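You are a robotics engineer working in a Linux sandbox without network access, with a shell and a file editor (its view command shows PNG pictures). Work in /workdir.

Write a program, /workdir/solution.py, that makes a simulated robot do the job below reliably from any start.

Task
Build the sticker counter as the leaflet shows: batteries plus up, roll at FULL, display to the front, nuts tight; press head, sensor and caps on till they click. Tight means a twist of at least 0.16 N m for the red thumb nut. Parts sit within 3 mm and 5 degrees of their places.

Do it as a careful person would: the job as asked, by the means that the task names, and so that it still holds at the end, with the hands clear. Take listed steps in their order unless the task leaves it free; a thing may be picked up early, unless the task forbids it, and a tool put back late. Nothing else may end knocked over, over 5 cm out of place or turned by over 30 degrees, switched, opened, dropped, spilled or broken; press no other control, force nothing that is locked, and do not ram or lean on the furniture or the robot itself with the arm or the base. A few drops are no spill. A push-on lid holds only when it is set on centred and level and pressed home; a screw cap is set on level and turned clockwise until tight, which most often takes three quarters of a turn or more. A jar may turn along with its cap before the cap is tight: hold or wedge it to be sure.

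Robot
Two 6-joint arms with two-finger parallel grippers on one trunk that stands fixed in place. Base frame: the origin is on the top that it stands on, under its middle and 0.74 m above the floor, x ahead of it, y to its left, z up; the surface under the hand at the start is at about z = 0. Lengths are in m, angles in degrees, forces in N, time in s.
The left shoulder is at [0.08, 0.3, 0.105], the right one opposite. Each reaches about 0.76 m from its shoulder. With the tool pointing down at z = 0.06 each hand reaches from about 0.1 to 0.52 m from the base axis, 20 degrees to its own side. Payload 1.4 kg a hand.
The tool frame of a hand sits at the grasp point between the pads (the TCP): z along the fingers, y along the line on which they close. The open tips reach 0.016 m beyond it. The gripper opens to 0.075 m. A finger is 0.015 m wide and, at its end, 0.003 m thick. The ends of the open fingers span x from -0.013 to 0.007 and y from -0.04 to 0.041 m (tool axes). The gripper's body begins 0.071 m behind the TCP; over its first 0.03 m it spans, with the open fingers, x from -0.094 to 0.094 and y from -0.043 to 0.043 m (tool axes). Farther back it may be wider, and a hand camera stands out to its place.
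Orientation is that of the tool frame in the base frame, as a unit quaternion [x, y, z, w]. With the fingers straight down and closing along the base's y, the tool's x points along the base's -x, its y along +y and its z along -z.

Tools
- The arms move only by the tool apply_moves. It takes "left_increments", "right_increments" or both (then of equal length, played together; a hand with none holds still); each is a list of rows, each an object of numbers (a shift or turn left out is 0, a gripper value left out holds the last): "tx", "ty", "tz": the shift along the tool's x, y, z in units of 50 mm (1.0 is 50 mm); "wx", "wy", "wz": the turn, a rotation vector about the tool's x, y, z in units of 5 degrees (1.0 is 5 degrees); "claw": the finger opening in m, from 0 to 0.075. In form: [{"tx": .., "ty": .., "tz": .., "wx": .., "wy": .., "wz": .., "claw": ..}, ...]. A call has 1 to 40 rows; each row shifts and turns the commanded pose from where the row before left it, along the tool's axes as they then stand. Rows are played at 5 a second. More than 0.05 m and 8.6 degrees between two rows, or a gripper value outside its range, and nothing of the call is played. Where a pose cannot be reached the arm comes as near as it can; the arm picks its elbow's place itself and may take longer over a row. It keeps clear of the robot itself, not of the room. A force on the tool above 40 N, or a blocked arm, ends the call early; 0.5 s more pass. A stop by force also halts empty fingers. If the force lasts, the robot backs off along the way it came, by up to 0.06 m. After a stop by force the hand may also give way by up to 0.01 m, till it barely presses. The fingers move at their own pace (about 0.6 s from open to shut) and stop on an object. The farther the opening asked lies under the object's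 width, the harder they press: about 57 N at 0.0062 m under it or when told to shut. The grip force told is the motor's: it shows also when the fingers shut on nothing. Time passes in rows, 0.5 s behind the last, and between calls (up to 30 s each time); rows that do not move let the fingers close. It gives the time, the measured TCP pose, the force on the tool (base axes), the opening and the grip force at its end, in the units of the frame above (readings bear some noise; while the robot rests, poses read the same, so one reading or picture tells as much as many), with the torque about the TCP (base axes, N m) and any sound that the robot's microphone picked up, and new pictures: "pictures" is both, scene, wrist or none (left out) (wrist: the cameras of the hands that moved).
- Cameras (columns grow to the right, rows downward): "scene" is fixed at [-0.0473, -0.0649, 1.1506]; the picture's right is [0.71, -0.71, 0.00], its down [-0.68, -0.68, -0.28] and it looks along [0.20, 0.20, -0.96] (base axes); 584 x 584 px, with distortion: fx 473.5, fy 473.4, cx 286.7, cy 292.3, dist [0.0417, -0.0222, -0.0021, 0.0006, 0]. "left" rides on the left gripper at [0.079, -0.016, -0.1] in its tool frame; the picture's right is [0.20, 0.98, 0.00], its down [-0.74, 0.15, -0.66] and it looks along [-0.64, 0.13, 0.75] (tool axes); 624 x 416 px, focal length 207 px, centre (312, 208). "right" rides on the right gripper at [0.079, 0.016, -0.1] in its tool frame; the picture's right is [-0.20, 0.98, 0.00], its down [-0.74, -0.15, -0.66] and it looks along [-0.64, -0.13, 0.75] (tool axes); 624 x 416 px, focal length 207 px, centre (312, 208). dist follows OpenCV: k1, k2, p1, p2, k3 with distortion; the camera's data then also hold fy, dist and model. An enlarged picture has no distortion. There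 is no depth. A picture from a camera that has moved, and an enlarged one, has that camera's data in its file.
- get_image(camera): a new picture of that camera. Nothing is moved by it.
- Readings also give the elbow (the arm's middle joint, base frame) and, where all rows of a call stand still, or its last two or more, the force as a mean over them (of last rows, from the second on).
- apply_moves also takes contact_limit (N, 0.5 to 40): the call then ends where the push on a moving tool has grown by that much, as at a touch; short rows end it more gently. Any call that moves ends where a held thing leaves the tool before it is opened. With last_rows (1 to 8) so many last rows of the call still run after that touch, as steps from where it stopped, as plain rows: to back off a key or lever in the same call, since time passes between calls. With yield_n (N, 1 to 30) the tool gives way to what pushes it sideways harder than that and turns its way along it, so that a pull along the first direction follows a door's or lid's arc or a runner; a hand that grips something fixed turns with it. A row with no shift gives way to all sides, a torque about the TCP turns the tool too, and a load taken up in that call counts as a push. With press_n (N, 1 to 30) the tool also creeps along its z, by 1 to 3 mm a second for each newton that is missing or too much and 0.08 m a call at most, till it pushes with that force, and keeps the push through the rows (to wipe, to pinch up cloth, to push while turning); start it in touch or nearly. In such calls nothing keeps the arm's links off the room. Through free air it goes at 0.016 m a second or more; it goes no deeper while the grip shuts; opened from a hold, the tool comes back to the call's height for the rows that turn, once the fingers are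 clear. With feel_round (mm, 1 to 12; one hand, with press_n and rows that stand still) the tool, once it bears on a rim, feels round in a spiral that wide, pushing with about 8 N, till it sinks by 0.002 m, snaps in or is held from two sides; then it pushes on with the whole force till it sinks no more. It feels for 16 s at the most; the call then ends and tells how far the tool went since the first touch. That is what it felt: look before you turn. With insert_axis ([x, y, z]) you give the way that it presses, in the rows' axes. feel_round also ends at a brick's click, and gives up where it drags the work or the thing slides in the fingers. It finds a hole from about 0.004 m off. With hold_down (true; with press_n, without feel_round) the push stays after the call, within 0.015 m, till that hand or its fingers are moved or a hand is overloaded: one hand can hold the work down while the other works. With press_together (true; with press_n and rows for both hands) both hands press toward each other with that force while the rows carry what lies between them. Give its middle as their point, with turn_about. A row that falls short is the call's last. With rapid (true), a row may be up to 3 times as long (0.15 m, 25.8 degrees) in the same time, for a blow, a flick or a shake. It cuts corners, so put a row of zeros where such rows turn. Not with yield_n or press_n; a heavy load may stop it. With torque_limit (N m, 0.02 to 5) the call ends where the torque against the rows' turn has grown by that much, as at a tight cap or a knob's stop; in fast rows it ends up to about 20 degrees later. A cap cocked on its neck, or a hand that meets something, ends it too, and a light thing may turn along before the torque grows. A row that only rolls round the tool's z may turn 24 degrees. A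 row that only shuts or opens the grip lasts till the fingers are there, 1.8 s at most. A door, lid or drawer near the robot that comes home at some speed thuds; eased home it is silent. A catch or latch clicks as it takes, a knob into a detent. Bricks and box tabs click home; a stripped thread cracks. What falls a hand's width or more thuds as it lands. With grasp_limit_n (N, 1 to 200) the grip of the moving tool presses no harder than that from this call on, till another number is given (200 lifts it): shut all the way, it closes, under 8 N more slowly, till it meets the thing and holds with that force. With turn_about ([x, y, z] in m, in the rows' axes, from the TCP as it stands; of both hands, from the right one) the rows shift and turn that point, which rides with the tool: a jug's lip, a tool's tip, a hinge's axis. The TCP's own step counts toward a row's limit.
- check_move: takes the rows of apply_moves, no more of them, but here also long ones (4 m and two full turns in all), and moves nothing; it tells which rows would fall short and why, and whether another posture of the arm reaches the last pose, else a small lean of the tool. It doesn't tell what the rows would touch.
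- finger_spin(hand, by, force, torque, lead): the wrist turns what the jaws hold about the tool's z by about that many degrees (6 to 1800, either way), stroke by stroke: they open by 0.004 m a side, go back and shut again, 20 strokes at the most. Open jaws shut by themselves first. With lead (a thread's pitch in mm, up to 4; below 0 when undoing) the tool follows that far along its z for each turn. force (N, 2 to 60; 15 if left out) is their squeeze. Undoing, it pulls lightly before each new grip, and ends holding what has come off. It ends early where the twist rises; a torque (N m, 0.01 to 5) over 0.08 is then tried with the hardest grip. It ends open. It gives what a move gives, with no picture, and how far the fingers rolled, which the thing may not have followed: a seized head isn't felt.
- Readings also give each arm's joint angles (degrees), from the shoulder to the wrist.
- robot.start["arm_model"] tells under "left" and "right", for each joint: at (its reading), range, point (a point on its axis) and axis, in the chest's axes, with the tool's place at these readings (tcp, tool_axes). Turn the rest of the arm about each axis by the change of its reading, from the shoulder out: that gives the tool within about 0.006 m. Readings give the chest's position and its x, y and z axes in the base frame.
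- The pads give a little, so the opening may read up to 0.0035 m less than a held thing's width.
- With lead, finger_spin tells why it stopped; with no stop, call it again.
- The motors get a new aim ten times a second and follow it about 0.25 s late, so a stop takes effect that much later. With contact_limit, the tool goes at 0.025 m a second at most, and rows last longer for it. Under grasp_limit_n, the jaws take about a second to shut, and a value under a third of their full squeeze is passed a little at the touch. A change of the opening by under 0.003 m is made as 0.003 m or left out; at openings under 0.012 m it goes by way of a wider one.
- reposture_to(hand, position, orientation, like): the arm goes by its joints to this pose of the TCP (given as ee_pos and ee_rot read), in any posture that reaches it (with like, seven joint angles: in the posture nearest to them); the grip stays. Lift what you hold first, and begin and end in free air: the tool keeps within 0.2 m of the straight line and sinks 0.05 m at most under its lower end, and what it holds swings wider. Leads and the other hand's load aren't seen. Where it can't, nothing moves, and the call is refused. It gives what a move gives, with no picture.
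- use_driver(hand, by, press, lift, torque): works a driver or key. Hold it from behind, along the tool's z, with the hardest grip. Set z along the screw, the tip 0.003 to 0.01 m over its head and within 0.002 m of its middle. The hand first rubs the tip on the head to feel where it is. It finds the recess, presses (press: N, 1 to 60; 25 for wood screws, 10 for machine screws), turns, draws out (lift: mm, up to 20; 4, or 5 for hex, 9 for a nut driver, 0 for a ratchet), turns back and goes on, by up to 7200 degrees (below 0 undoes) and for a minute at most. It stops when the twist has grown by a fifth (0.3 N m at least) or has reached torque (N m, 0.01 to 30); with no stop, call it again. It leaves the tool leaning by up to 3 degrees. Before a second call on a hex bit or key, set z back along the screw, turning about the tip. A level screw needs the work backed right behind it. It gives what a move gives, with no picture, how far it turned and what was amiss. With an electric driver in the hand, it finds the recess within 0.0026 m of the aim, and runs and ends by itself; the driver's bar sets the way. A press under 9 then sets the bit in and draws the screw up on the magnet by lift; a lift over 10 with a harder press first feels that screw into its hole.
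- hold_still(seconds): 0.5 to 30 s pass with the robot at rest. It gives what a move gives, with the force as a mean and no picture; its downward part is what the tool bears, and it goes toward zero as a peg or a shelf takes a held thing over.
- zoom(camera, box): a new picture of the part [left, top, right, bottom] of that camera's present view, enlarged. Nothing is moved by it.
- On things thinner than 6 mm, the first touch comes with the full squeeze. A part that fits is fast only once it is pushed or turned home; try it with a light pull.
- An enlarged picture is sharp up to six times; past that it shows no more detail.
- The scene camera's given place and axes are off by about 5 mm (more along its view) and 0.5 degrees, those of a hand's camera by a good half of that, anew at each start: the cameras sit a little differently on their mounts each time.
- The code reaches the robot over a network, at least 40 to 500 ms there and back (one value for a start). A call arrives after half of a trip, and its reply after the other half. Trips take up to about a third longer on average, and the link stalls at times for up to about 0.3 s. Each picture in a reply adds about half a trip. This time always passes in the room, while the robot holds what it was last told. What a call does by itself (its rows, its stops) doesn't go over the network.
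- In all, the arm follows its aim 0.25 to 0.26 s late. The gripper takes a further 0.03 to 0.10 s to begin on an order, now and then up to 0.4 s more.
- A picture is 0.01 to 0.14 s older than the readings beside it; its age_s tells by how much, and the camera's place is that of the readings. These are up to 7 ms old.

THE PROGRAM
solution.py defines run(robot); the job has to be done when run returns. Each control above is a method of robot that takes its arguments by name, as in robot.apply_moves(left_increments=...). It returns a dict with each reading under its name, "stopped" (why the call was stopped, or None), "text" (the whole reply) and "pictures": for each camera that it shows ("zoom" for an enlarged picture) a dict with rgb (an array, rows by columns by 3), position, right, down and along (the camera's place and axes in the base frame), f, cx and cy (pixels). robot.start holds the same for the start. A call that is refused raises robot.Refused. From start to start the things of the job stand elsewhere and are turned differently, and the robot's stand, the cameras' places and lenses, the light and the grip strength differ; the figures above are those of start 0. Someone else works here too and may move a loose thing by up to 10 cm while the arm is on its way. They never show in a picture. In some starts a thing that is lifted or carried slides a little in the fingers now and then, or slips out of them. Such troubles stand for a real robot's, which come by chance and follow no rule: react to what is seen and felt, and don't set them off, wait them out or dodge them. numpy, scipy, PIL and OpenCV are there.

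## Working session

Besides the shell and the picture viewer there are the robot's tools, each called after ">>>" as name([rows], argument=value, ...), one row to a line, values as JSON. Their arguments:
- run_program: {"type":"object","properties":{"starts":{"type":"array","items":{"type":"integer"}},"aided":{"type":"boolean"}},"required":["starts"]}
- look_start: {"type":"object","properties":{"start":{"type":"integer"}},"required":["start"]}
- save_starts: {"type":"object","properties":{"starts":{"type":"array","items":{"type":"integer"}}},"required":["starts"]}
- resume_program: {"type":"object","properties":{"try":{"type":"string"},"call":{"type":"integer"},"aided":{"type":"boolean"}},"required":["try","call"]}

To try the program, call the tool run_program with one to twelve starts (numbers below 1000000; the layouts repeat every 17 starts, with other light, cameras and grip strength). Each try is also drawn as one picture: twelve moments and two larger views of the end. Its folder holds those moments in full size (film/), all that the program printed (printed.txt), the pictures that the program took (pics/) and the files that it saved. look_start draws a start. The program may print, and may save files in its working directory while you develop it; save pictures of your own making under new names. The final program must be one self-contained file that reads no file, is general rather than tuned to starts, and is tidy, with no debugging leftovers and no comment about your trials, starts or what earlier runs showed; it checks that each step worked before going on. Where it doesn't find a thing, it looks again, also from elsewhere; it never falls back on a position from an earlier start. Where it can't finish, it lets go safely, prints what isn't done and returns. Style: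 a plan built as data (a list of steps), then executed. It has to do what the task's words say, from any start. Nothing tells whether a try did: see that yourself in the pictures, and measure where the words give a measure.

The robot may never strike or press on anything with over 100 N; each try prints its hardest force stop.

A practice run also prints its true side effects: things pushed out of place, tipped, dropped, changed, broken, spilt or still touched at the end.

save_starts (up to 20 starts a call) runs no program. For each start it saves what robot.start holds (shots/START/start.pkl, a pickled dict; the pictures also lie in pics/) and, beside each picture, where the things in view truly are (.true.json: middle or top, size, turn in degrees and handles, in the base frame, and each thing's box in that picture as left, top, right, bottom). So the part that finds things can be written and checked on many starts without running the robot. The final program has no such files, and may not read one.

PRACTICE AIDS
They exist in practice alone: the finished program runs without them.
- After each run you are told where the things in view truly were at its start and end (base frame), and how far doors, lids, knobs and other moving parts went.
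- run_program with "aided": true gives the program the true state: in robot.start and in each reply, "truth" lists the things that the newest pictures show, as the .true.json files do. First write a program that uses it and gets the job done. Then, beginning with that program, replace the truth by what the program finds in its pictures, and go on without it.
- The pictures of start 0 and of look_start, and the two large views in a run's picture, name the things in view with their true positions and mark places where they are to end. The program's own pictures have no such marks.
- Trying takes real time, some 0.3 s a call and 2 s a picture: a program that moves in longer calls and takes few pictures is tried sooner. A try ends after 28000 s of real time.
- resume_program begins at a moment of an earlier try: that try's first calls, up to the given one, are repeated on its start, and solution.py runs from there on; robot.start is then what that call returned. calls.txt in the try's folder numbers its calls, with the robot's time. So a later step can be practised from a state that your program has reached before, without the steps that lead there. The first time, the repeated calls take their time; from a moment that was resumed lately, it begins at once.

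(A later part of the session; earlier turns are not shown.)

>>> run_program(starts=[85,86,87,88,89,90,91,92,93,94,96,97])

```text
start 85: the program ran to its end; ended at 1353 s after 731 calls; force stops 0; side effects: none; picture: runs/032_start85/film.png
truly, at the start (base frame, m): sticker counter base middle [0.335, 0.12, 0.05], turned -90.0 degrees; brass thrust bush middle [0.496, 0.342, 0.006], turned 122.0 degrees; orange reel platter middle [0.211, 0.354, 0.018], turned 152.0 degrees; clear top flange middle [0.143, -0.033, 0.008], turned -82.0 degrees; brass thrust bush middle [0.125, 0.504, 0.006], turned -61.0 degrees; clear top flange middle [0.422, -0.355, 0.008], turned 110.0 degrees; full sticker roll middle [0.414, 0.369, 0.017], turned 142.0 degrees; empty card core middle [0.313, 0.314, 0.017], turned -179.0 degrees; white guide roller middle [0.49, -0.158, 0.018], turned 141.0 degrees; white guide roller middle [0.398, -0.116, 0.018], turned 159.0 degrees; white guide roller middle [0.474, 0.012, 0.018], turned -135.0 degrees; green battery middle [0.334, -0.259, 0.025], turned -14.0 degrees; green battery middle [0.497, -0.091, 0.025], turned 116.0 degrees; red thumb nut middle [0.449, 0.221, 0.007], turned -154.0 degrees; red thumb nut middle [0.46, 0.141, 0.007], turned 175.0 degrees; black pin cap middle [0.435, -0.066, 0.006], turned -133.0 degrees
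truly, at the end (base frame, m): sticker counter base middle [0.335, 0.12, 0.05], turned -90.0 degrees; orange reel platter middle [0.357, 0.205, 0.05], turned 167.0 degrees; clear top flange middle [0.357, 0.205, 0.078], turned 23.0 degrees; orange reel platter middle [0.357, 0.035, 0.05], turned 57.0 degrees; clear top flange middle [0.357, 0.035, 0.078], turned 4.0 degrees; full sticker roll middle [0.357, 0.205, 0.053], turned 127.0 degrees; empty card core middle [0.357, 0.036, 0.053], turned 120.0 degrees; white guide roller middle [0.285, 0.004, 0.052], turned -145.0 degrees; white guide roller middle [0.281, 0.062, 0.052], turned -171.0 degrees; white guide roller middle [0.281, 0.182, 0.052], turned -106.0 degrees; red thumb nut middle [0.357, 0.205, 0.093], turned -139.0 degrees; red thumb nut middle [0.357, 0.035, 0.093], turned -141.0 degrees; black pin cap middle [0.281, 0.182, 0.076], turned -58.0 degrees; black pin cap middle [0.281, 0.062, 0.076], turned 163.0 degrees; black pin cap middle [0.285, 0.004, 0.076], turned 137.0 degrees; yellow fork sensor middle [0.281, 0.12, 0.047], turned -90.0 degrees
battery 1: done
battery 2: done
sensor: done
head: done
bush 1: done
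bush 2: done
platter 1: done
platter 2: done
full roll: done
empty core: done
flange 1: done
flange 2: done
nut 1: done
nut 2: done
roller 1: done
roller 2: done
roller 3: done
cap 1: done
cap 2: done
cap 3: done
The sticker counter is built.

start 86: the program ran to its end; ended at 1329 s after 716 calls; force stops 0; side effects: none; picture: runs/032_start86/film.png
truly, at the start (base frame, m): sticker counter base middle [0.344, 0.127, 0.05], turned -89.0 degrees; brass thrust bush middle [0.155, 0.331, 0.006], turned -50.0 degrees; orange reel platter middle [0.302, 0.469, 0.018], turned 22.0 degrees; clear top flange middle [0.191, -0.028, 0.008], turned -24.0 degrees; brass thrust bush middle [0.089, 0.576, 0.006], turned 150.0 degrees; orange reel platter middle [0.292, 0.34, 0.018], turned 166.0 degrees; clear top flange middle [0.387, -0.101, 0.008], turned 169.0 degrees; full sticker roll middle [0.435, 0.487, 0.017], turned -32.0 degrees; empty card core middle [0.147, 0.418, 0.017], turned -91.0 degrees; white guide roller middle [0.467, -0.097, 0.018], turned -28.0 degrees; white guide roller middle [0.148, -0.128, 0.018], turned -87.0 degrees; green battery middle [0.111, -0.118, 0.025], turned 136.0 degrees; red thumb nut middle [0.465, 0.107, 0.007], turned -46.0 degrees; red thumb nut middle [0.46, 0.209, 0.007], turned -167.0 degrees; black pin cap middle [0.396, -0.305, 0.006], turned -28.0 degrees; black pin cap middle [0.238, -0.325, 0.006], turned 69.0 degrees
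truly, at the end (base frame, m): sticker counter base middle [0.344, 0.127, 0.05], turned -89.0 degrees; orange reel platter middle [0.365, 0.212, 0.05], turned -22.0 degrees; clear top flange middle [0.365, 0.212, 0.078], turned 37.0 degrees; orange reel platter middle [0.367, 0.042, 0.05], turned 107.0 degrees; clear top flange middle [0.368, 0.042, 0.078], turned -26.0 degrees; full sticker roll middle [0.365, 0.212, 0.053], turned -121.0 degrees; empty card core middle [0.368, 0.041, 0.053], turned -90.0 degrees; white guide roller middle [0.29, 0.188, 0.052], turned 98.0 degrees; white guide roller middle [0.291, 0.068, 0.052], turned -42.0 degrees; white guide roller middle [0.296, 0.01, 0.052], turned -129.0 degrees; red thumb nut middle [0.367, 0.042, 0.093], turned -90.0 degrees; red thumb nut middle [0.365, 0.212, 0.093], turned -121.0 degrees; black pin cap middle [0.291, 0.068, 0.076], turned 34.0 degrees; black pin cap middle [0.296, 0.01, 0.076], turned 39.0 degrees; black pin cap middle [0.289, 0.188, 0.076], turned 49.0 degrees; yellow fork sensor middle [0.29, 0.126, 0.047], turned 91.0 degrees
battery 1: done
battery 2: done
sensor: done
head: done
bush 1: done
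bush 2: done
platter 1: done
platter 2: done
full roll: done
empty core: done
flange 1: done
flange 2: done
nut 1: done
nut 2: done
roller 1: done
roller 2: done
roller 3: done
cap 1: done
cap 2: done
cap 3: done
The sticker counter is built.

start 87: the program ran to its end; ended at 1476 s after 768 calls; force stops 0; side effects: none; picture: runs/032_start87/film.png
truly, at the start (base frame, m): sticker counter base middle [0.292, 0.076, 0.05], turned 0.0 degrees; brass thrust bush middle [0.099, 0.407, 0.006], turned -25.0 degrees; orange reel platter middle [0.251, 0.306, 0.018], turned 40.0 degrees; clear top flange middle [0.245, -0.338, 0.008], turned -138.0 degrees; brass thrust bush middle [0.2, 0.44, 0.006], turned 45.0 degrees; orange reel platter middle [0.376, 0.234, 0.018], turned -92.0 degrees; clear top flange middle [0.433, -0.098, 0.008], turned -179.0 degrees; full sticker roll middle [0.487, 0.432, 0.017], turned 20.0 degrees; empty card core middle [0.288, 0.468, 0.017], turned -153.0 degrees; white guide roller middle [0.563, -0.156, 0.018], turned -7.0 degrees; white guide roller middle [0.465, -0.274, 0.018], turned -41.0 degrees; white guide roller middle [0.502, -0.158, 0.018], turned -69.0 degrees; green battery middle [0.347, -0.133, 0.025], turned 88.0 degrees; green battery middle [0.488, -0.217, 0.025], turned -151.0 degrees; red thumb nut middle [0.387, 0.374, 0.007], turned 7.0 degrees; red thumb nut middle [0.484, 0.189, 0.007], turned 45.0 degrees
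truly, at the end (base frame, m): sticker counter base middle [0.292, 0.076, 0.05], turned -1.0 degrees; orange reel platter middle [0.208, 0.099, 0.05], turned -6.0 degrees; clear top flange middle [0.207, 0.099, 0.078], turned -169.0 degrees; orange reel platter middle [0.377, 0.098, 0.05], turned -108.0 degrees; clear top flange middle [0.377, 0.098, 0.078], turned -61.0 degrees; full sticker roll middle [0.208, 0.098, 0.053], turned -175.0 degrees; empty card core middle [0.378, 0.098, 0.053], turned 146.0 degrees; white guide roller middle [0.407, 0.025, 0.052], turned 142.0 degrees; white guide roller middle [0.229, 0.022, 0.052], turned -26.0 degrees; white guide roller middle [0.35, 0.021, 0.052], turned -54.0 degrees; red thumb nut middle [0.207, 0.099, 0.093], turned -53.0 degrees; red thumb nut middle [0.377, 0.097, 0.093], turned 119.0 degrees; black pin cap middle [0.23, 0.023, 0.076], turned 141.0 degrees; black pin cap middle [0.408, 0.025, 0.076], turned -34.0 degrees; black pin cap middle [0.35, 0.021, 0.076], turned 136.0 degrees; yellow fork sensor middle [0.292, 0.022, 0.047], turned -1.0 degrees
battery 1: the battery did not go in
battery 1: done
battery 2: done
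sensor: done
head: done
bush 1: done
bush 2: done
platter 1: done
platter 2: done
full roll: done
empty core: done
flange 1: done
flange 2: done
nut 1: done
nut 2: done
roller 1: done
roller 2: done
roller 3: done
cap 1: done
cap 2: done
cap 3: done
The sticker counter is built.

start 88: the program ran to its end; ended at 1396 s after 708 calls; force stops 0; side effects: none; picture: runs/032_start88/film.png
truly, at the start (base frame, m): sticker counter base middle [0.335, 0.12, 0.05], turned -90.0 degrees; brass thrust bush middle [0.157, 0.252, 0.006], turned -165.0 degrees; orange reel platter middle [0.277, 0.502, 0.018], turned 143.0 degrees; clear top flange middle [0.192, -0.297, 0.008], turned 90.0 degrees; orange reel platter middle [0.461, 0.341, 0.018], turned 179.0 degrees; clear top flange middle [0.47, -0.085, 0.008], turned -102.0 degrees; full sticker roll middle [0.4, 0.432, 0.017], turned 180.0 degrees; empty card core middle [0.338, 0.364, 0.017], turned -18.0 degrees; white guide roller middle [0.333, -0.114, 0.018], turned 69.0 degrees; white guide roller middle [0.129, -0.001, 0.018], turned -159.0 degrees; white guide roller middle [0.371, -0.285, 0.018], turned -37.0 degrees; green battery middle [0.376, -0.109, 0.025], turned 146.0 degrees; green battery middle [0.583, -0.138, 0.025], turned -105.0 degrees; red thumb nut middle [0.495, 0.23, 0.007], turned 171.0 degrees; red thumb nut middle [0.486, 0.097, 0.007], turned -100.0 degrees; black pin cap middle [0.536, -0.163, 0.006], turned 64.0 degrees
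truly, at the end (base frame, m): sticker counter base middle [0.335, 0.12, 0.05], turned -90.0 degrees; orange reel platter middle [0.357, 0.205, 0.05], turned 114.0 degrees; clear top flange middle [0.357, 0.035, 0.078], turned -91.0 degrees; orange reel platter middle [0.357, 0.035, 0.05], turned 135.0 degrees; clear top flange middle [0.357, 0.205, 0.078], turned 5.0 degrees; full sticker roll middle [0.356, 0.205, 0.053], turned -180.0 degrees; empty card core middle [0.356, 0.035, 0.053], turned -78.0 degrees; white guide roller middle [0.281, 0.062, 0.052], turned 98.0 degrees; white guide roller middle [0.281, 0.182, 0.052], turned -144.0 degrees; white guide roller middle [0.285, 0.004, 0.052], turned -7.0 degrees; red thumb nut middle [0.357, 0.205, 0.093], turned -99.0 degrees; red thumb nut middle [0.357, 0.035, 0.093], turned -55.0 degrees; black pin cap middle [0.285, 0.004, 0.076], turned 94.0 degrees; black pin cap middle [0.281, 0.182, 0.076], turned 103.0 degrees; black pin cap middle [0.281, 0.062, 0.076], turned -30.0 degrees; yellow fork sensor middle [0.281, 0.12, 0.047], turned -90.0 degrees
battery 1: done
battery 2: done
sensor: done
head: done
bush 1: done
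bush 2: done
platter 1: done
platter 2: done
full roll: done
empty core: done
flange 1: done
flange 2: done
nut 1: done
nut 2: done
roller 1: done
roller 2: done
roller 3: done
cap 1: done
cap 2: done
cap 3: done
The sticker counter is built.

start 89: the program ran to its end; ended at 2240 s after 615 calls; force stops 0; side effects: none; picture: runs/032_start89/film.png
truly, at the start (base frame, m): sticker counter base middle [0.337, 0.01, 0.05], turned -93.0 degrees; brass thrust bush middle [0.288, 0.282, 0.006], turned 93.0 degrees; orange reel platter middle [0.178, 0.376, 0.018], turned -117.0 degrees; clear top flange middle [0.162, -0.041, 0.008], turned 7.0 degrees; orange reel platter middle [0.376, 0.248, 0.018], turned -173.0 degrees; clear top flange middle [0.393, -0.196, 0.008], turned -178.0 degrees; full sticker roll middle [0.521, 0.331, 0.017], turned 0.0 degrees; empty card core middle [0.394, 0.393, 0.017], turned 25.0 degrees; white guide roller middle [0.295, -0.345, 0.018], turned 112.0 degrees; white guide roller middle [0.428, -0.41, 0.018], turned -129.0 degrees; white guide roller middle [0.194, -0.119, 0.018], turned 176.0 degrees; green battery middle [0.233, -0.443, 0.025], turned -86.0 degrees; green battery middle [0.317, -0.202, 0.025], turned 165.0 degrees; red thumb nut middle [0.473, 0.187, 0.007], turned -113.0 degrees; red thumb nut middle [0.479, 0.1, 0.007], turned 91.0 degrees; black pin cap middle [0.528, -0.276, 0.006], turned -77.0 degrees
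truly, at the end (base frame, m): sticker counter base middle [0.337, 0.01, 0.05], turned -93.0 degrees; orange reel platter middle [0.364, 0.093, 0.05], turned 30.0 degrees; clear top flange middle [0.162, -0.041, 0.008], turned 7.0 degrees; orange reel platter middle [0.354, -0.076, 0.05], turned 153.0 degrees; clear top flange middle [0.393, -0.196, 0.008], turned -178.0 degrees; full sticker roll middle [0.447, 0.178, 0.024], turned -24.0 degrees; empty card core middle [0.394, 0.393, 0.017], turned 25.0 degrees; white guide roller middle [0.295, -0.345, 0.018], turned 112.0 degrees; white guide roller middle [0.428, -0.41, 0.018], turned -129.0 degrees; white guide roller middle [0.194, -0.119, 0.018], turned 176.0 degrees; red thumb nut middle [0.474, 0.194, 0.008], turned -111.0 degrees; black pin cap middle [0.528, -0.276, 0.006], turned -77.0 degrees; black pin cap middle [0.5, -0.172, 0.006], turned 179.0 degrees; black pin cap middle [0.117, -0.21, 0.006], turned -49.0 degrees; yellow fork sensor middle [0.283, 0.013, 0.047], turned -93.0 degrees; counter head middle [0.379, 0.008, 0.051], turned -93.0 degrees
battery 1: done
battery 2: done
sensor: done
head: done
bush 1: done
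bush 2: the bush slipped out of the fingers
bush 2: done
platter 1: done
platter 2: done
full roll: the roll slipped out of the fingers
full roll: no roll was found
full roll: no roll was found
full roll: no roll was found
full roll: no roll was found
Not done: full roll, empty core, flange 1, flange 2, nut 1, nut 2, roller 1, roller 2, roller 3, cap 1, cap 2, cap 3

start 90: the program ran to its end; ended at 1609 s after 729 calls; force stops 0; side effects: none; picture: runs/032_start90/film.png
truly, at the start (base frame, m): sticker counter base middle [0.33, 0.036, 0.05], turned -88.0 degrees; brass thrust bush middle [0.453, 0.236, 0.006], turned -40.0 degrees; orange reel platter middle [0.097, 0.125, 0.018], turned 105.0 degrees; clear top flange middle [0.137, -0.049, 0.008], turned -74.0 degrees; brass thrust bush middle [0.275, 0.264, 0.006], turned 11.0 degrees; orange reel platter middle [0.415, 0.452, 0.018], turned 101.0 degrees; clear top flange middle [0.348, -0.169, 0.008], turned 180.0 degrees; full sticker roll middle [0.352, 0.312, 0.017], turned 146.0 degrees; empty card core middle [0.233, 0.368, 0.017], turned -173.0 degrees; white guide roller middle [0.549, -0.354, 0.018], turned 23.0 degrees; white guide roller middle [0.309, -0.345, 0.018], turned -177.0 degrees; white guide roller middle [0.418, -0.157, 0.018], turned -28.0 degrees; green battery middle [0.448, -0.052, 0.025], turned -148.0 degrees; green battery middle [0.492, -0.001, 0.025], turned -20.0 degrees; red thumb nut middle [0.46, 0.136, 0.007], turned 176.0 degrees; red thumb nut middle [0.466, 0.066, 0.007], turned -164.0 degrees
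truly, at the end (base frame, m): sticker counter base middle [0.33, 0.036, 0.05], turned -88.0 degrees; orange reel platter middle [0.354, -0.049, 0.05], turned 30.0 degrees; clear top flange middle [0.35, 0.122, 0.078], turned 18.0 degrees; orange reel platter middle [0.35, 0.121, 0.05], turned 43.0 degrees; clear top flange middle [0.355, -0.048, 0.078], turned -179.0 degrees; empty card core middle [0.354, -0.049, 0.053], turned -5.0 degrees; white guide roller middle [0.284, -0.081, 0.052], turned -95.0 degrees; white guide roller middle [0.278, -0.024, 0.052], turned 66.0 degrees; white guide roller middle [0.274, 0.096, 0.052], turned -38.0 degrees; red thumb nut middle [0.355, -0.049, 0.093], turned -148.0 degrees; black pin cap middle [0.274, 0.096, 0.076], turned -161.0 degrees; black pin cap middle [0.278, -0.024, 0.076], turned 37.0 degrees; black pin cap middle [0.284, -0.082, 0.076], turned 118.0 degrees; yellow fork sensor middle [0.276, 0.034, 0.047], turned -88.0 degrees; counter head middle [0.372, 0.037, 0.051], turned -88.0 degrees; roller block middle [0.34, -0.292, 0.009], turned -90.0 degrees
battery 1: done
battery 2: done
sensor: done
head: done
bush 1: done
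bush 2: done
platter 1: done
platter 2: done
full roll: done
empty core: done
flange 1: done
flange 2: done
nut 1: done
nut 2: done
roller 1: done
roller 2: done
roller 3: done
cap 1: done
cap 2: done
cap 3: done
The sticker counter is built.

start 91: the program ran to its end; ended at 1480 s after 770 calls; force stops 0; side effects: none; picture: runs/032_start91/film.png
truly, at the start (base frame, m): sticker counter base middle [0.337, 0.123, 0.05], turned -90.0 degrees; brass thrust bush middle [0.487, 0.301, 0.006], turned 46.0 degrees; orange reel platter middle [0.23, 0.366, 0.018], turned 61.0 degrees; clear top flange middle [0.181, -0.319, 0.008], turned -107.0 degrees; brass thrust bush middle [0.094, 0.446, 0.006], turned 62.0 degrees; orange reel platter middle [0.392, 0.378, 0.018], turned -161.0 degrees; clear top flange middle [0.402, -0.105, 0.008], turned -123.0 degrees; full sticker roll middle [0.311, 0.514, 0.017], turned -102.0 degrees; empty card core middle [0.216, 0.162, 0.017], turned -93.0 degrees; white guide roller middle [0.172, 0.093, 0.018], turned -46.0 degrees; white guide roller middle [0.241, -0.125, 0.018], turned -146.0 degrees; white guide roller middle [0.388, -0.238, 0.018], turned -8.0 degrees; green battery middle [0.189, -0.148, 0.025], turned -64.0 degrees; green battery middle [0.491, 0.107, 0.025], turned 119.0 degrees; red thumb nut middle [0.447, 0.229, 0.007], turned -106.0 degrees; red thumb nut middle [0.457, 0.167, 0.007], turned -25.0 degrees
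truly, at the end (base frame, m): sticker counter base middle [0.337, 0.123, 0.05], turned -90.0 degrees; orange reel platter middle [0.359, 0.039, 0.05], turned -14.0 degrees; clear top flange middle [0.359, 0.038, 0.078], turned 13.0 degrees; orange reel platter middle [0.36, 0.208, 0.05], turned 168.0 degrees; clear top flange middle [0.359, 0.208, 0.078], turned -4.0 degrees; full sticker roll middle [0.361, 0.209, 0.053], turned -132.0 degrees; empty card core middle [0.359, 0.039, 0.053], turned -92.0 degrees; white guide roller middle [0.284, 0.185, 0.052], turned -45.0 degrees; white guide roller middle [0.283, 0.066, 0.052], turned -58.0 degrees; white guide roller middle [0.287, 0.008, 0.052], turned -53.0 degrees; red thumb nut middle [0.36, 0.208, 0.093], turned -92.0 degrees; red thumb nut middle [0.359, 0.038, 0.093], turned -130.0 degrees; black pin cap middle [0.287, 0.008, 0.076], turned -52.0 degrees; black pin cap middle [0.284, 0.186, 0.076], turned 173.0 degrees; black pin cap middle [0.283, 0.066, 0.076], turned 17.0 degrees; yellow fork sensor middle [0.283, 0.124, 0.047], turned 90.0 degrees
battery 1: done
battery 2: done
sensor: done
head: done
bush 1: done
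bush 2: done
platter 1: done
platter 2: done
full roll: done
empty core: done
flange 1: done
flange 2: done
nut 1: done
nut 2: done
roller 1: done
roller 2: done
roller 3: done
cap 1: done
cap 2: done
cap 3: done
The sticker counter is built.

start 92: the program ran to its end; ended at 1487 s after 656 calls; force stops 0; side effects: none; picture: runs/032_start92/film.png
truly, at the start (base frame, m): sticker counter base middle [0.229, -0.029, 0.05], turned 2.0 degrees; orange reel platter middle [0.125, 0.133, 0.018], turned 130.0 degrees; clear top flange middle [0.287, -0.205, 0.008], turned 175.0 degrees; brass thrust bush middle [0.284, 0.158, 0.006], turned -95.0 degrees; orange reel platter middle [0.422, 0.294, 0.018], turned -14.0 degrees; clear top flange middle [0.398, -0.191, 0.008], turned -176.0 degrees; full sticker roll middle [0.313, 0.355, 0.017], turned -64.0 degrees; empty card core middle [0.432, 0.041, 0.017], turned -127.0 degrees; white guide roller middle [0.179, -0.397, 0.018], turned 43.0 degrees; white guide roller middle [0.192, -0.263, 0.018], turned 71.0 degrees; white guide roller middle [0.47, -0.08, 0.018], turned 15.0 degrees; green battery middle [0.122, -0.136, 0.025], turned 99.0 degrees; green battery middle [0.496, -0.21, 0.025], turned -16.0 degrees; red thumb nut middle [0.416, 0.178, 0.007], turned 151.0 degrees; red thumb nut middle [0.469, 0.157, 0.007], turned 126.0 degrees; black pin cap middle [0.211, -0.201, 0.006], turned 139.0 degrees
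truly, at the end (base frame, m): sticker counter base middle [0.229, -0.029, 0.05], turned 2.0 degrees; orange reel platter middle [0.144, -0.01, 0.05], turned 117.0 degrees; clear top flange middle [0.144, -0.009, 0.078], turned -106.0 degrees; orange reel platter middle [0.313, -0.004, 0.05], turned -72.0 degrees; clear top flange middle [0.313, -0.005, 0.078], turned -144.0 degrees; full sticker roll middle [0.144, -0.01, 0.053], turned 178.0 degrees; empty card core middle [0.313, -0.004, 0.053], turned -154.0 degrees; white guide roller middle [0.169, -0.085, 0.052], turned 59.0 degrees; white guide roller middle [0.289, -0.081, 0.052], turned -47.0 degrees; white guide roller middle [0.346, -0.076, 0.052], turned -89.0 degrees; red thumb nut middle [0.143, -0.01, 0.093], turned 93.0 degrees; red thumb nut middle [0.313, -0.005, 0.093], turned 85.0 degrees; black pin cap middle [0.169, -0.085, 0.076], turned -174.0 degrees; black pin cap middle [0.289, -0.081, 0.076], turned -144.0 degrees; black pin cap middle [0.346, -0.076, 0.076], turned -85.0 degrees; yellow fork sensor middle [0.231, -0.083, 0.047], turned -179.0 degrees
battery 1: done
battery 2: done
sensor: done
head: done
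bush 1: done
bush 2: done
platter 1: done
platter 2: done
full roll: done
empty core: done
flange 1: done
flange 2: done
nut 1: done
nut 2: done
roller 1: done
roller 2: done
roller 3: done
cap 1: done
cap 2: done
cap 3: done
The sticker counter is built.

start 93: the program ran to its end; ended at 1452 s after 768 calls; force stops 0; side effects: none; picture: runs/032_start93/film.png
truly, at the start (base frame, m): sticker counter base middle [0.353, -0.249, 0.05], turned -89.0 degrees; brass thrust bush middle [0.313, 0.007, 0.006], turned 137.0 degrees; orange reel platter middle [0.372, 0.19, 0.018], turned 16.0 degrees; clear top flange middle [0.177, -0.3, 0.008], turned -59.0 degrees; brass thrust bush middle [0.167, -0.194, 0.006], turned -91.0 degrees; orange reel platter middle [0.212, 0.091, 0.018], turned 12.0 degrees; clear top flange middle [0.387, -0.487, 0.008], turned -172.0 degrees; full sticker roll middle [0.501, 0.056, 0.017], turned 128.0 degrees; empty card core middle [0.249, -0.047, 0.017], turned -55.0 degrees; white guide roller middle [0.549, -0.594, 0.018], turned 48.0 degrees; white guide roller middle [0.09, -0.636, 0.018], turned -82.0 degrees; white guide roller middle [0.511, -0.293, 0.018], turned -138.0 degrees; green battery middle [0.451, -0.673, 0.025], turned -113.0 degrees; green battery middle [0.278, -0.462, 0.025], turned 60.0 degrees; red thumb nut middle [0.469, -0.158, 0.007], turned 171.0 degrees; red thumb nut middle [0.481, -0.227, 0.007], turned 13.0 degrees
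truly, at the end (base frame, m): sticker counter base middle [0.353, -0.249, 0.05], turned -89.0 degrees; orange reel platter middle [0.374, -0.164, 0.05], turned -101.0 degrees; clear top flange middle [0.373, -0.163, 0.078], turned -88.0 degrees; orange reel platter middle [0.376, -0.333, 0.05], turned -62.0 degrees; clear top flange middle [0.376, -0.333, 0.078], turned -142.0 degrees; full sticker roll middle [0.374, -0.163, 0.053], turned 54.0 degrees; empty card core middle [0.376, -0.334, 0.053], turned -109.0 degrees; white guide roller middle [0.3, -0.308, 0.052], turned 81.0 degrees; white guide roller middle [0.304, -0.365, 0.052], turned -66.0 degrees; white guide roller middle [0.298, -0.188, 0.052], turned -53.0 degrees; red thumb nut middle [0.373, -0.163, 0.093], turned 143.0 degrees; red thumb nut middle [0.376, -0.333, 0.093], turned -75.0 degrees; black pin cap middle [0.298, -0.188, 0.076], turned -163.0 degrees; black pin cap middle [0.305, -0.366, 0.076], turned -105.0 degrees; black pin cap middle [0.3, -0.308, 0.076], turned -151.0 degrees; yellow fork sensor middle [0.299, -0.25, 0.047], turned -89.0 degrees
battery 1: done
battery 2: done
sensor: done
head: done
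bush 1: done
bush 2: done
platter 1: done
platter 2: done
full roll: done
empty core: done
flange 1: done
flange 2: done
nut 1: done
nut 2: done
roller 1: done
roller 2: done
roller 3: done
cap 1: done
cap 2: done
cap 3: done
The sticker counter is built.

start 94: the program ran to its end; ended at 1241 s after 686 calls; force stops 0; side effects: none; picture: runs/032_start94/film.png
truly, at the start (base frame, m): sticker counter base middle [0.343, -0.181, 0.05], turned -89.0 degrees; brass thrust bush middle [0.25, 0.006, 0.006], turned -1.0 degrees; orange reel platter middle [0.113, 0.151, 0.018], turned -56.0 degrees; clear top flange middle [0.221, -0.586, 0.008], turned -11.0 degrees; brass thrust bush middle [0.149, 0.024, 0.006], turned -167.0 degrees; orange reel platter middle [0.366, 0.104, 0.018], turned 23.0 degrees; clear top flange middle [0.399, -0.401, 0.008], turned -170.0 degrees; full sticker roll middle [0.529, 0.144, 0.017], turned 11.0 degrees; empty card core middle [0.364, 0.002, 0.017], turned 77.0 degrees; white guide roller middle [0.392, -0.559, 0.018], turned 35.0 degrees; white guide roller middle [0.453, -0.309, 0.018], turned 120.0 degrees; white guide roller middle [0.468, -0.248, 0.018], turned 30.0 degrees; green battery middle [0.161, -0.334, 0.025], turned 21.0 degrees; red thumb nut middle [0.455, -0.042, 0.007], turned 158.0 degrees; red thumb nut middle [0.458, -0.194, 0.007], turned -152.0 degrees; black pin cap middle [0.526, -0.47, 0.006], turned -2.0 degrees
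truly, at the end (base frame, m): sticker counter base middle [0.343, -0.181, 0.05], turned -89.0 degrees; orange reel platter middle [0.364, -0.096, 0.05], turned 95.0 degrees; clear top flange middle [0.366, -0.267, 0.078], turned 65.0 degrees; orange reel platter middle [0.366, -0.266, 0.05], turned 8.0 degrees; clear top flange middle [0.364, -0.096, 0.078], turned -124.0 degrees; full sticker roll middle [0.364, -0.097, 0.053], turned -3.0 degrees; empty card core middle [0.366, -0.266, 0.053], turned -12.0 degrees; white guide roller middle [0.294, -0.298, 0.052], turned 21.0 degrees; white guide roller middle [0.29, -0.24, 0.052], turned -106.0 degrees; white guide roller middle [0.289, -0.12, 0.052], turned 130.0 degrees; red thumb nut middle [0.364, -0.096, 0.093], turned 100.0 degrees; red thumb nut middle [0.366, -0.266, 0.093], turned -136.0 degrees; black pin cap middle [0.288, -0.12, 0.076], turned -47.0 degrees; black pin cap middle [0.295, -0.298, 0.076], turned -170.0 degrees; black pin cap middle [0.29, -0.24, 0.076], turned 56.0 degrees; yellow fork sensor middle [0.289, -0.182, 0.047], turned -89.0 degrees
battery 1: done
battery 2: done
sensor: done
head: done
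bush 1: done
bush 2: done
platter 1: done
platter 2: done
full roll: done
empty core: done
flange 1: done
flange 2: done
nut 1: done
nut 2: done
roller 1: done
roller 2: done
roller 3: done
cap 1: done
cap 2: done
cap 3: done
The sticker counter is built.

start 96: the program ran to its end; ended at 1316 s after 717 calls; force stops 0; side effects: none; picture: runs/032_start96/film.png
truly, at the start (base frame, m): sticker counter base middle [0.349, -0.181, 0.05], turned -92.0 degrees; brass thrust bush middle [0.111, 0.066, 0.006], turned -168.0 degrees; orange reel platter middle [0.229, 0.33, 0.018], turned -179.0 degrees; clear top flange middle [0.283, -0.392, 0.008], turned 165.0 degrees; brass thrust bush middle [0.254, 0.015, 0.006], turned 57.0 degrees; orange reel platter middle [0.417, 0.088, 0.018], turned -161.0 degrees; clear top flange middle [0.404, -0.395, 0.008], turned -178.0 degrees; full sticker roll middle [0.301, 0.156, 0.017], turned 24.0 degrees; empty card core middle [0.167, -0.035, 0.017], turned 109.0 degrees; white guide roller middle [0.387, -0.684, 0.018], turned 53.0 degrees; white guide roller middle [0.299, -0.601, 0.018], turned 103.0 degrees; white guide roller middle [0.473, -0.324, 0.018], turned 39.0 degrees; green battery middle [0.485, -0.521, 0.025], turned 18.0 degrees; green battery middle [0.16, -0.544, 0.025], turned 30.0 degrees; red thumb nut middle [0.483, -0.05, 0.007], turned 43.0 degrees; red thumb nut middle [0.473, -0.122, 0.007], turned -158.0 degrees
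truly, at the end (base frame, m): sticker counter base middle [0.349, -0.181, 0.05], turned -92.0 degrees; brass thrust bush middle [0.375, -0.097, 0.026], turned 131.0 degrees; orange reel platter middle [0.374, -0.097, 0.05], turned 119.0 degrees; clear top flange middle [0.368, -0.267, 0.078], turned -167.0 degrees; orange reel platter middle [0.368, -0.267, 0.05], turned -178.0 degrees; clear top flange middle [0.374, -0.097, 0.078], turned -135.0 degrees; full sticker roll middle [0.374, -0.097, 0.053], turned 6.0 degrees; empty card core middle [0.368, -0.266, 0.053], turned 47.0 degrees; white guide roller middle [0.295, -0.295, 0.052], turned 82.0 degrees; white guide roller middle [0.293, -0.237, 0.052], turned 116.0 degrees; white guide roller middle [0.298, -0.117, 0.052], turned 126.0 degrees; red thumb nut middle [0.375, -0.097, 0.093], turned -78.0 degrees; red thumb nut middle [0.368, -0.267, 0.093], turned -84.0 degrees; black pin cap middle [0.293, -0.237, 0.076], turned -155.0 degrees; black pin cap middle [0.298, -0.117, 0.076], turned 110.0 degrees; black pin cap middle [0.295, -0.295, 0.076], turned -163.0 degrees
battery 1: done
battery 2: done
sensor: done
head: done
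bush 1: done
bush 2: done
platter 1: done
platter 2: done
full roll: done
empty core: done
flange 1: done
flange 2: done
nut 1: done
nut 2: done
roller 1: done
roller 2: done
roller 3: done
cap 1: done
cap 2: done
cap 3: done
The sticker counter is built.

start 97: the program ran to its end; ended at 1354 s after 736 calls; force stops 0; side effects: none; picture: runs/032_start97/film.png
truly, at the start (base frame, m): sticker counter base middle [0.329, -0.012, 0.05], turned -89.0 degrees; orange reel platter middle [0.215, 0.248, 0.018], turned 96.0 degrees; clear top flange middle [0.048, -0.137, 0.008], turned -76.0 degrees; brass thrust bush middle [0.465, 0.197, 0.006], turned 59.0 degrees; orange reel platter middle [0.229, 0.401, 0.018], turned 18.0 degrees; clear top flange middle [0.399, -0.213, 0.008], turned 177.0 degrees; full sticker roll middle [0.43, 0.402, 0.017], turned -30.0 degrees; empty card core middle [0.43, 0.286, 0.017], turned 101.0 degrees; white guide roller middle [0.217, -0.12, 0.018], turned -33.0 degrees; white guide roller middle [0.498, -0.053, 0.018], turned 162.0 degrees; white guide roller middle [0.479, -0.338, 0.018], turned -80.0 degrees; green battery middle [0.471, -0.233, 0.025], turned 37.0 degrees; green battery middle [0.493, -0.441, 0.025], turned 28.0 degrees; red thumb nut middle [0.469, 0.078, 0.007], turned 23.0 degrees; red thumb nut middle [0.495, 0.006, 0.007], turned 175.0 degrees; black pin cap middle [0.456, -0.436, 0.006], turned 161.0 degrees
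truly, at the end (base frame, m): sticker counter base middle [0.329, -0.012, 0.05], turned -89.0 degrees; orange reel platter middle [0.353, -0.097, 0.05], turned -8.0 degrees; clear top flange middle [0.35, 0.073, 0.078], turned -30.0 degrees; orange reel platter middle [0.35, 0.073, 0.05], turned -57.0 degrees; clear top flange middle [0.352, -0.097, 0.078], turned -153.0 degrees; full sticker roll middle [0.35, 0.073, 0.053], turned -104.0 degrees; empty card core middle [0.353, -0.097, 0.053], turned -1.0 degrees; white guide roller middle [0.276, -0.071, 0.052], turned -92.0 degrees; white guide roller middle [0.274, 0.05, 0.052], turned 147.0 degrees; white guide roller middle [0.28, -0.129, 0.052], turned 10.0 degrees; red thumb nut middle [0.35, 0.073, 0.093], turned 61.0 degrees; red thumb nut middle [0.352, -0.097, 0.093], turned 130.0 degrees; black pin cap middle [0.281, -0.129, 0.076], turned -139.0 degrees; black pin cap middle [0.276, -0.071, 0.076], turned -55.0 degrees; black pin cap middle [0.274, 0.049, 0.076], turned 104.0 degrees; yellow fork sensor middle [0.275, -0.013, 0.047], turned -90.0 degrees
battery 1: done
battery 2: done
sensor: done
head: done
bush 1: done
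bush 2: done
platter 1: done
platter 2: done
full roll: the roll slipped out of the fingers
full roll: done
empty core: done
flange 1: done
flange 2: done
nut 1: done
nut 2: done
roller 1: done
roller 2: done
roller 3: done
cap 1: done
cap 2: done
cap 3: done
The sticker counter is built.
```

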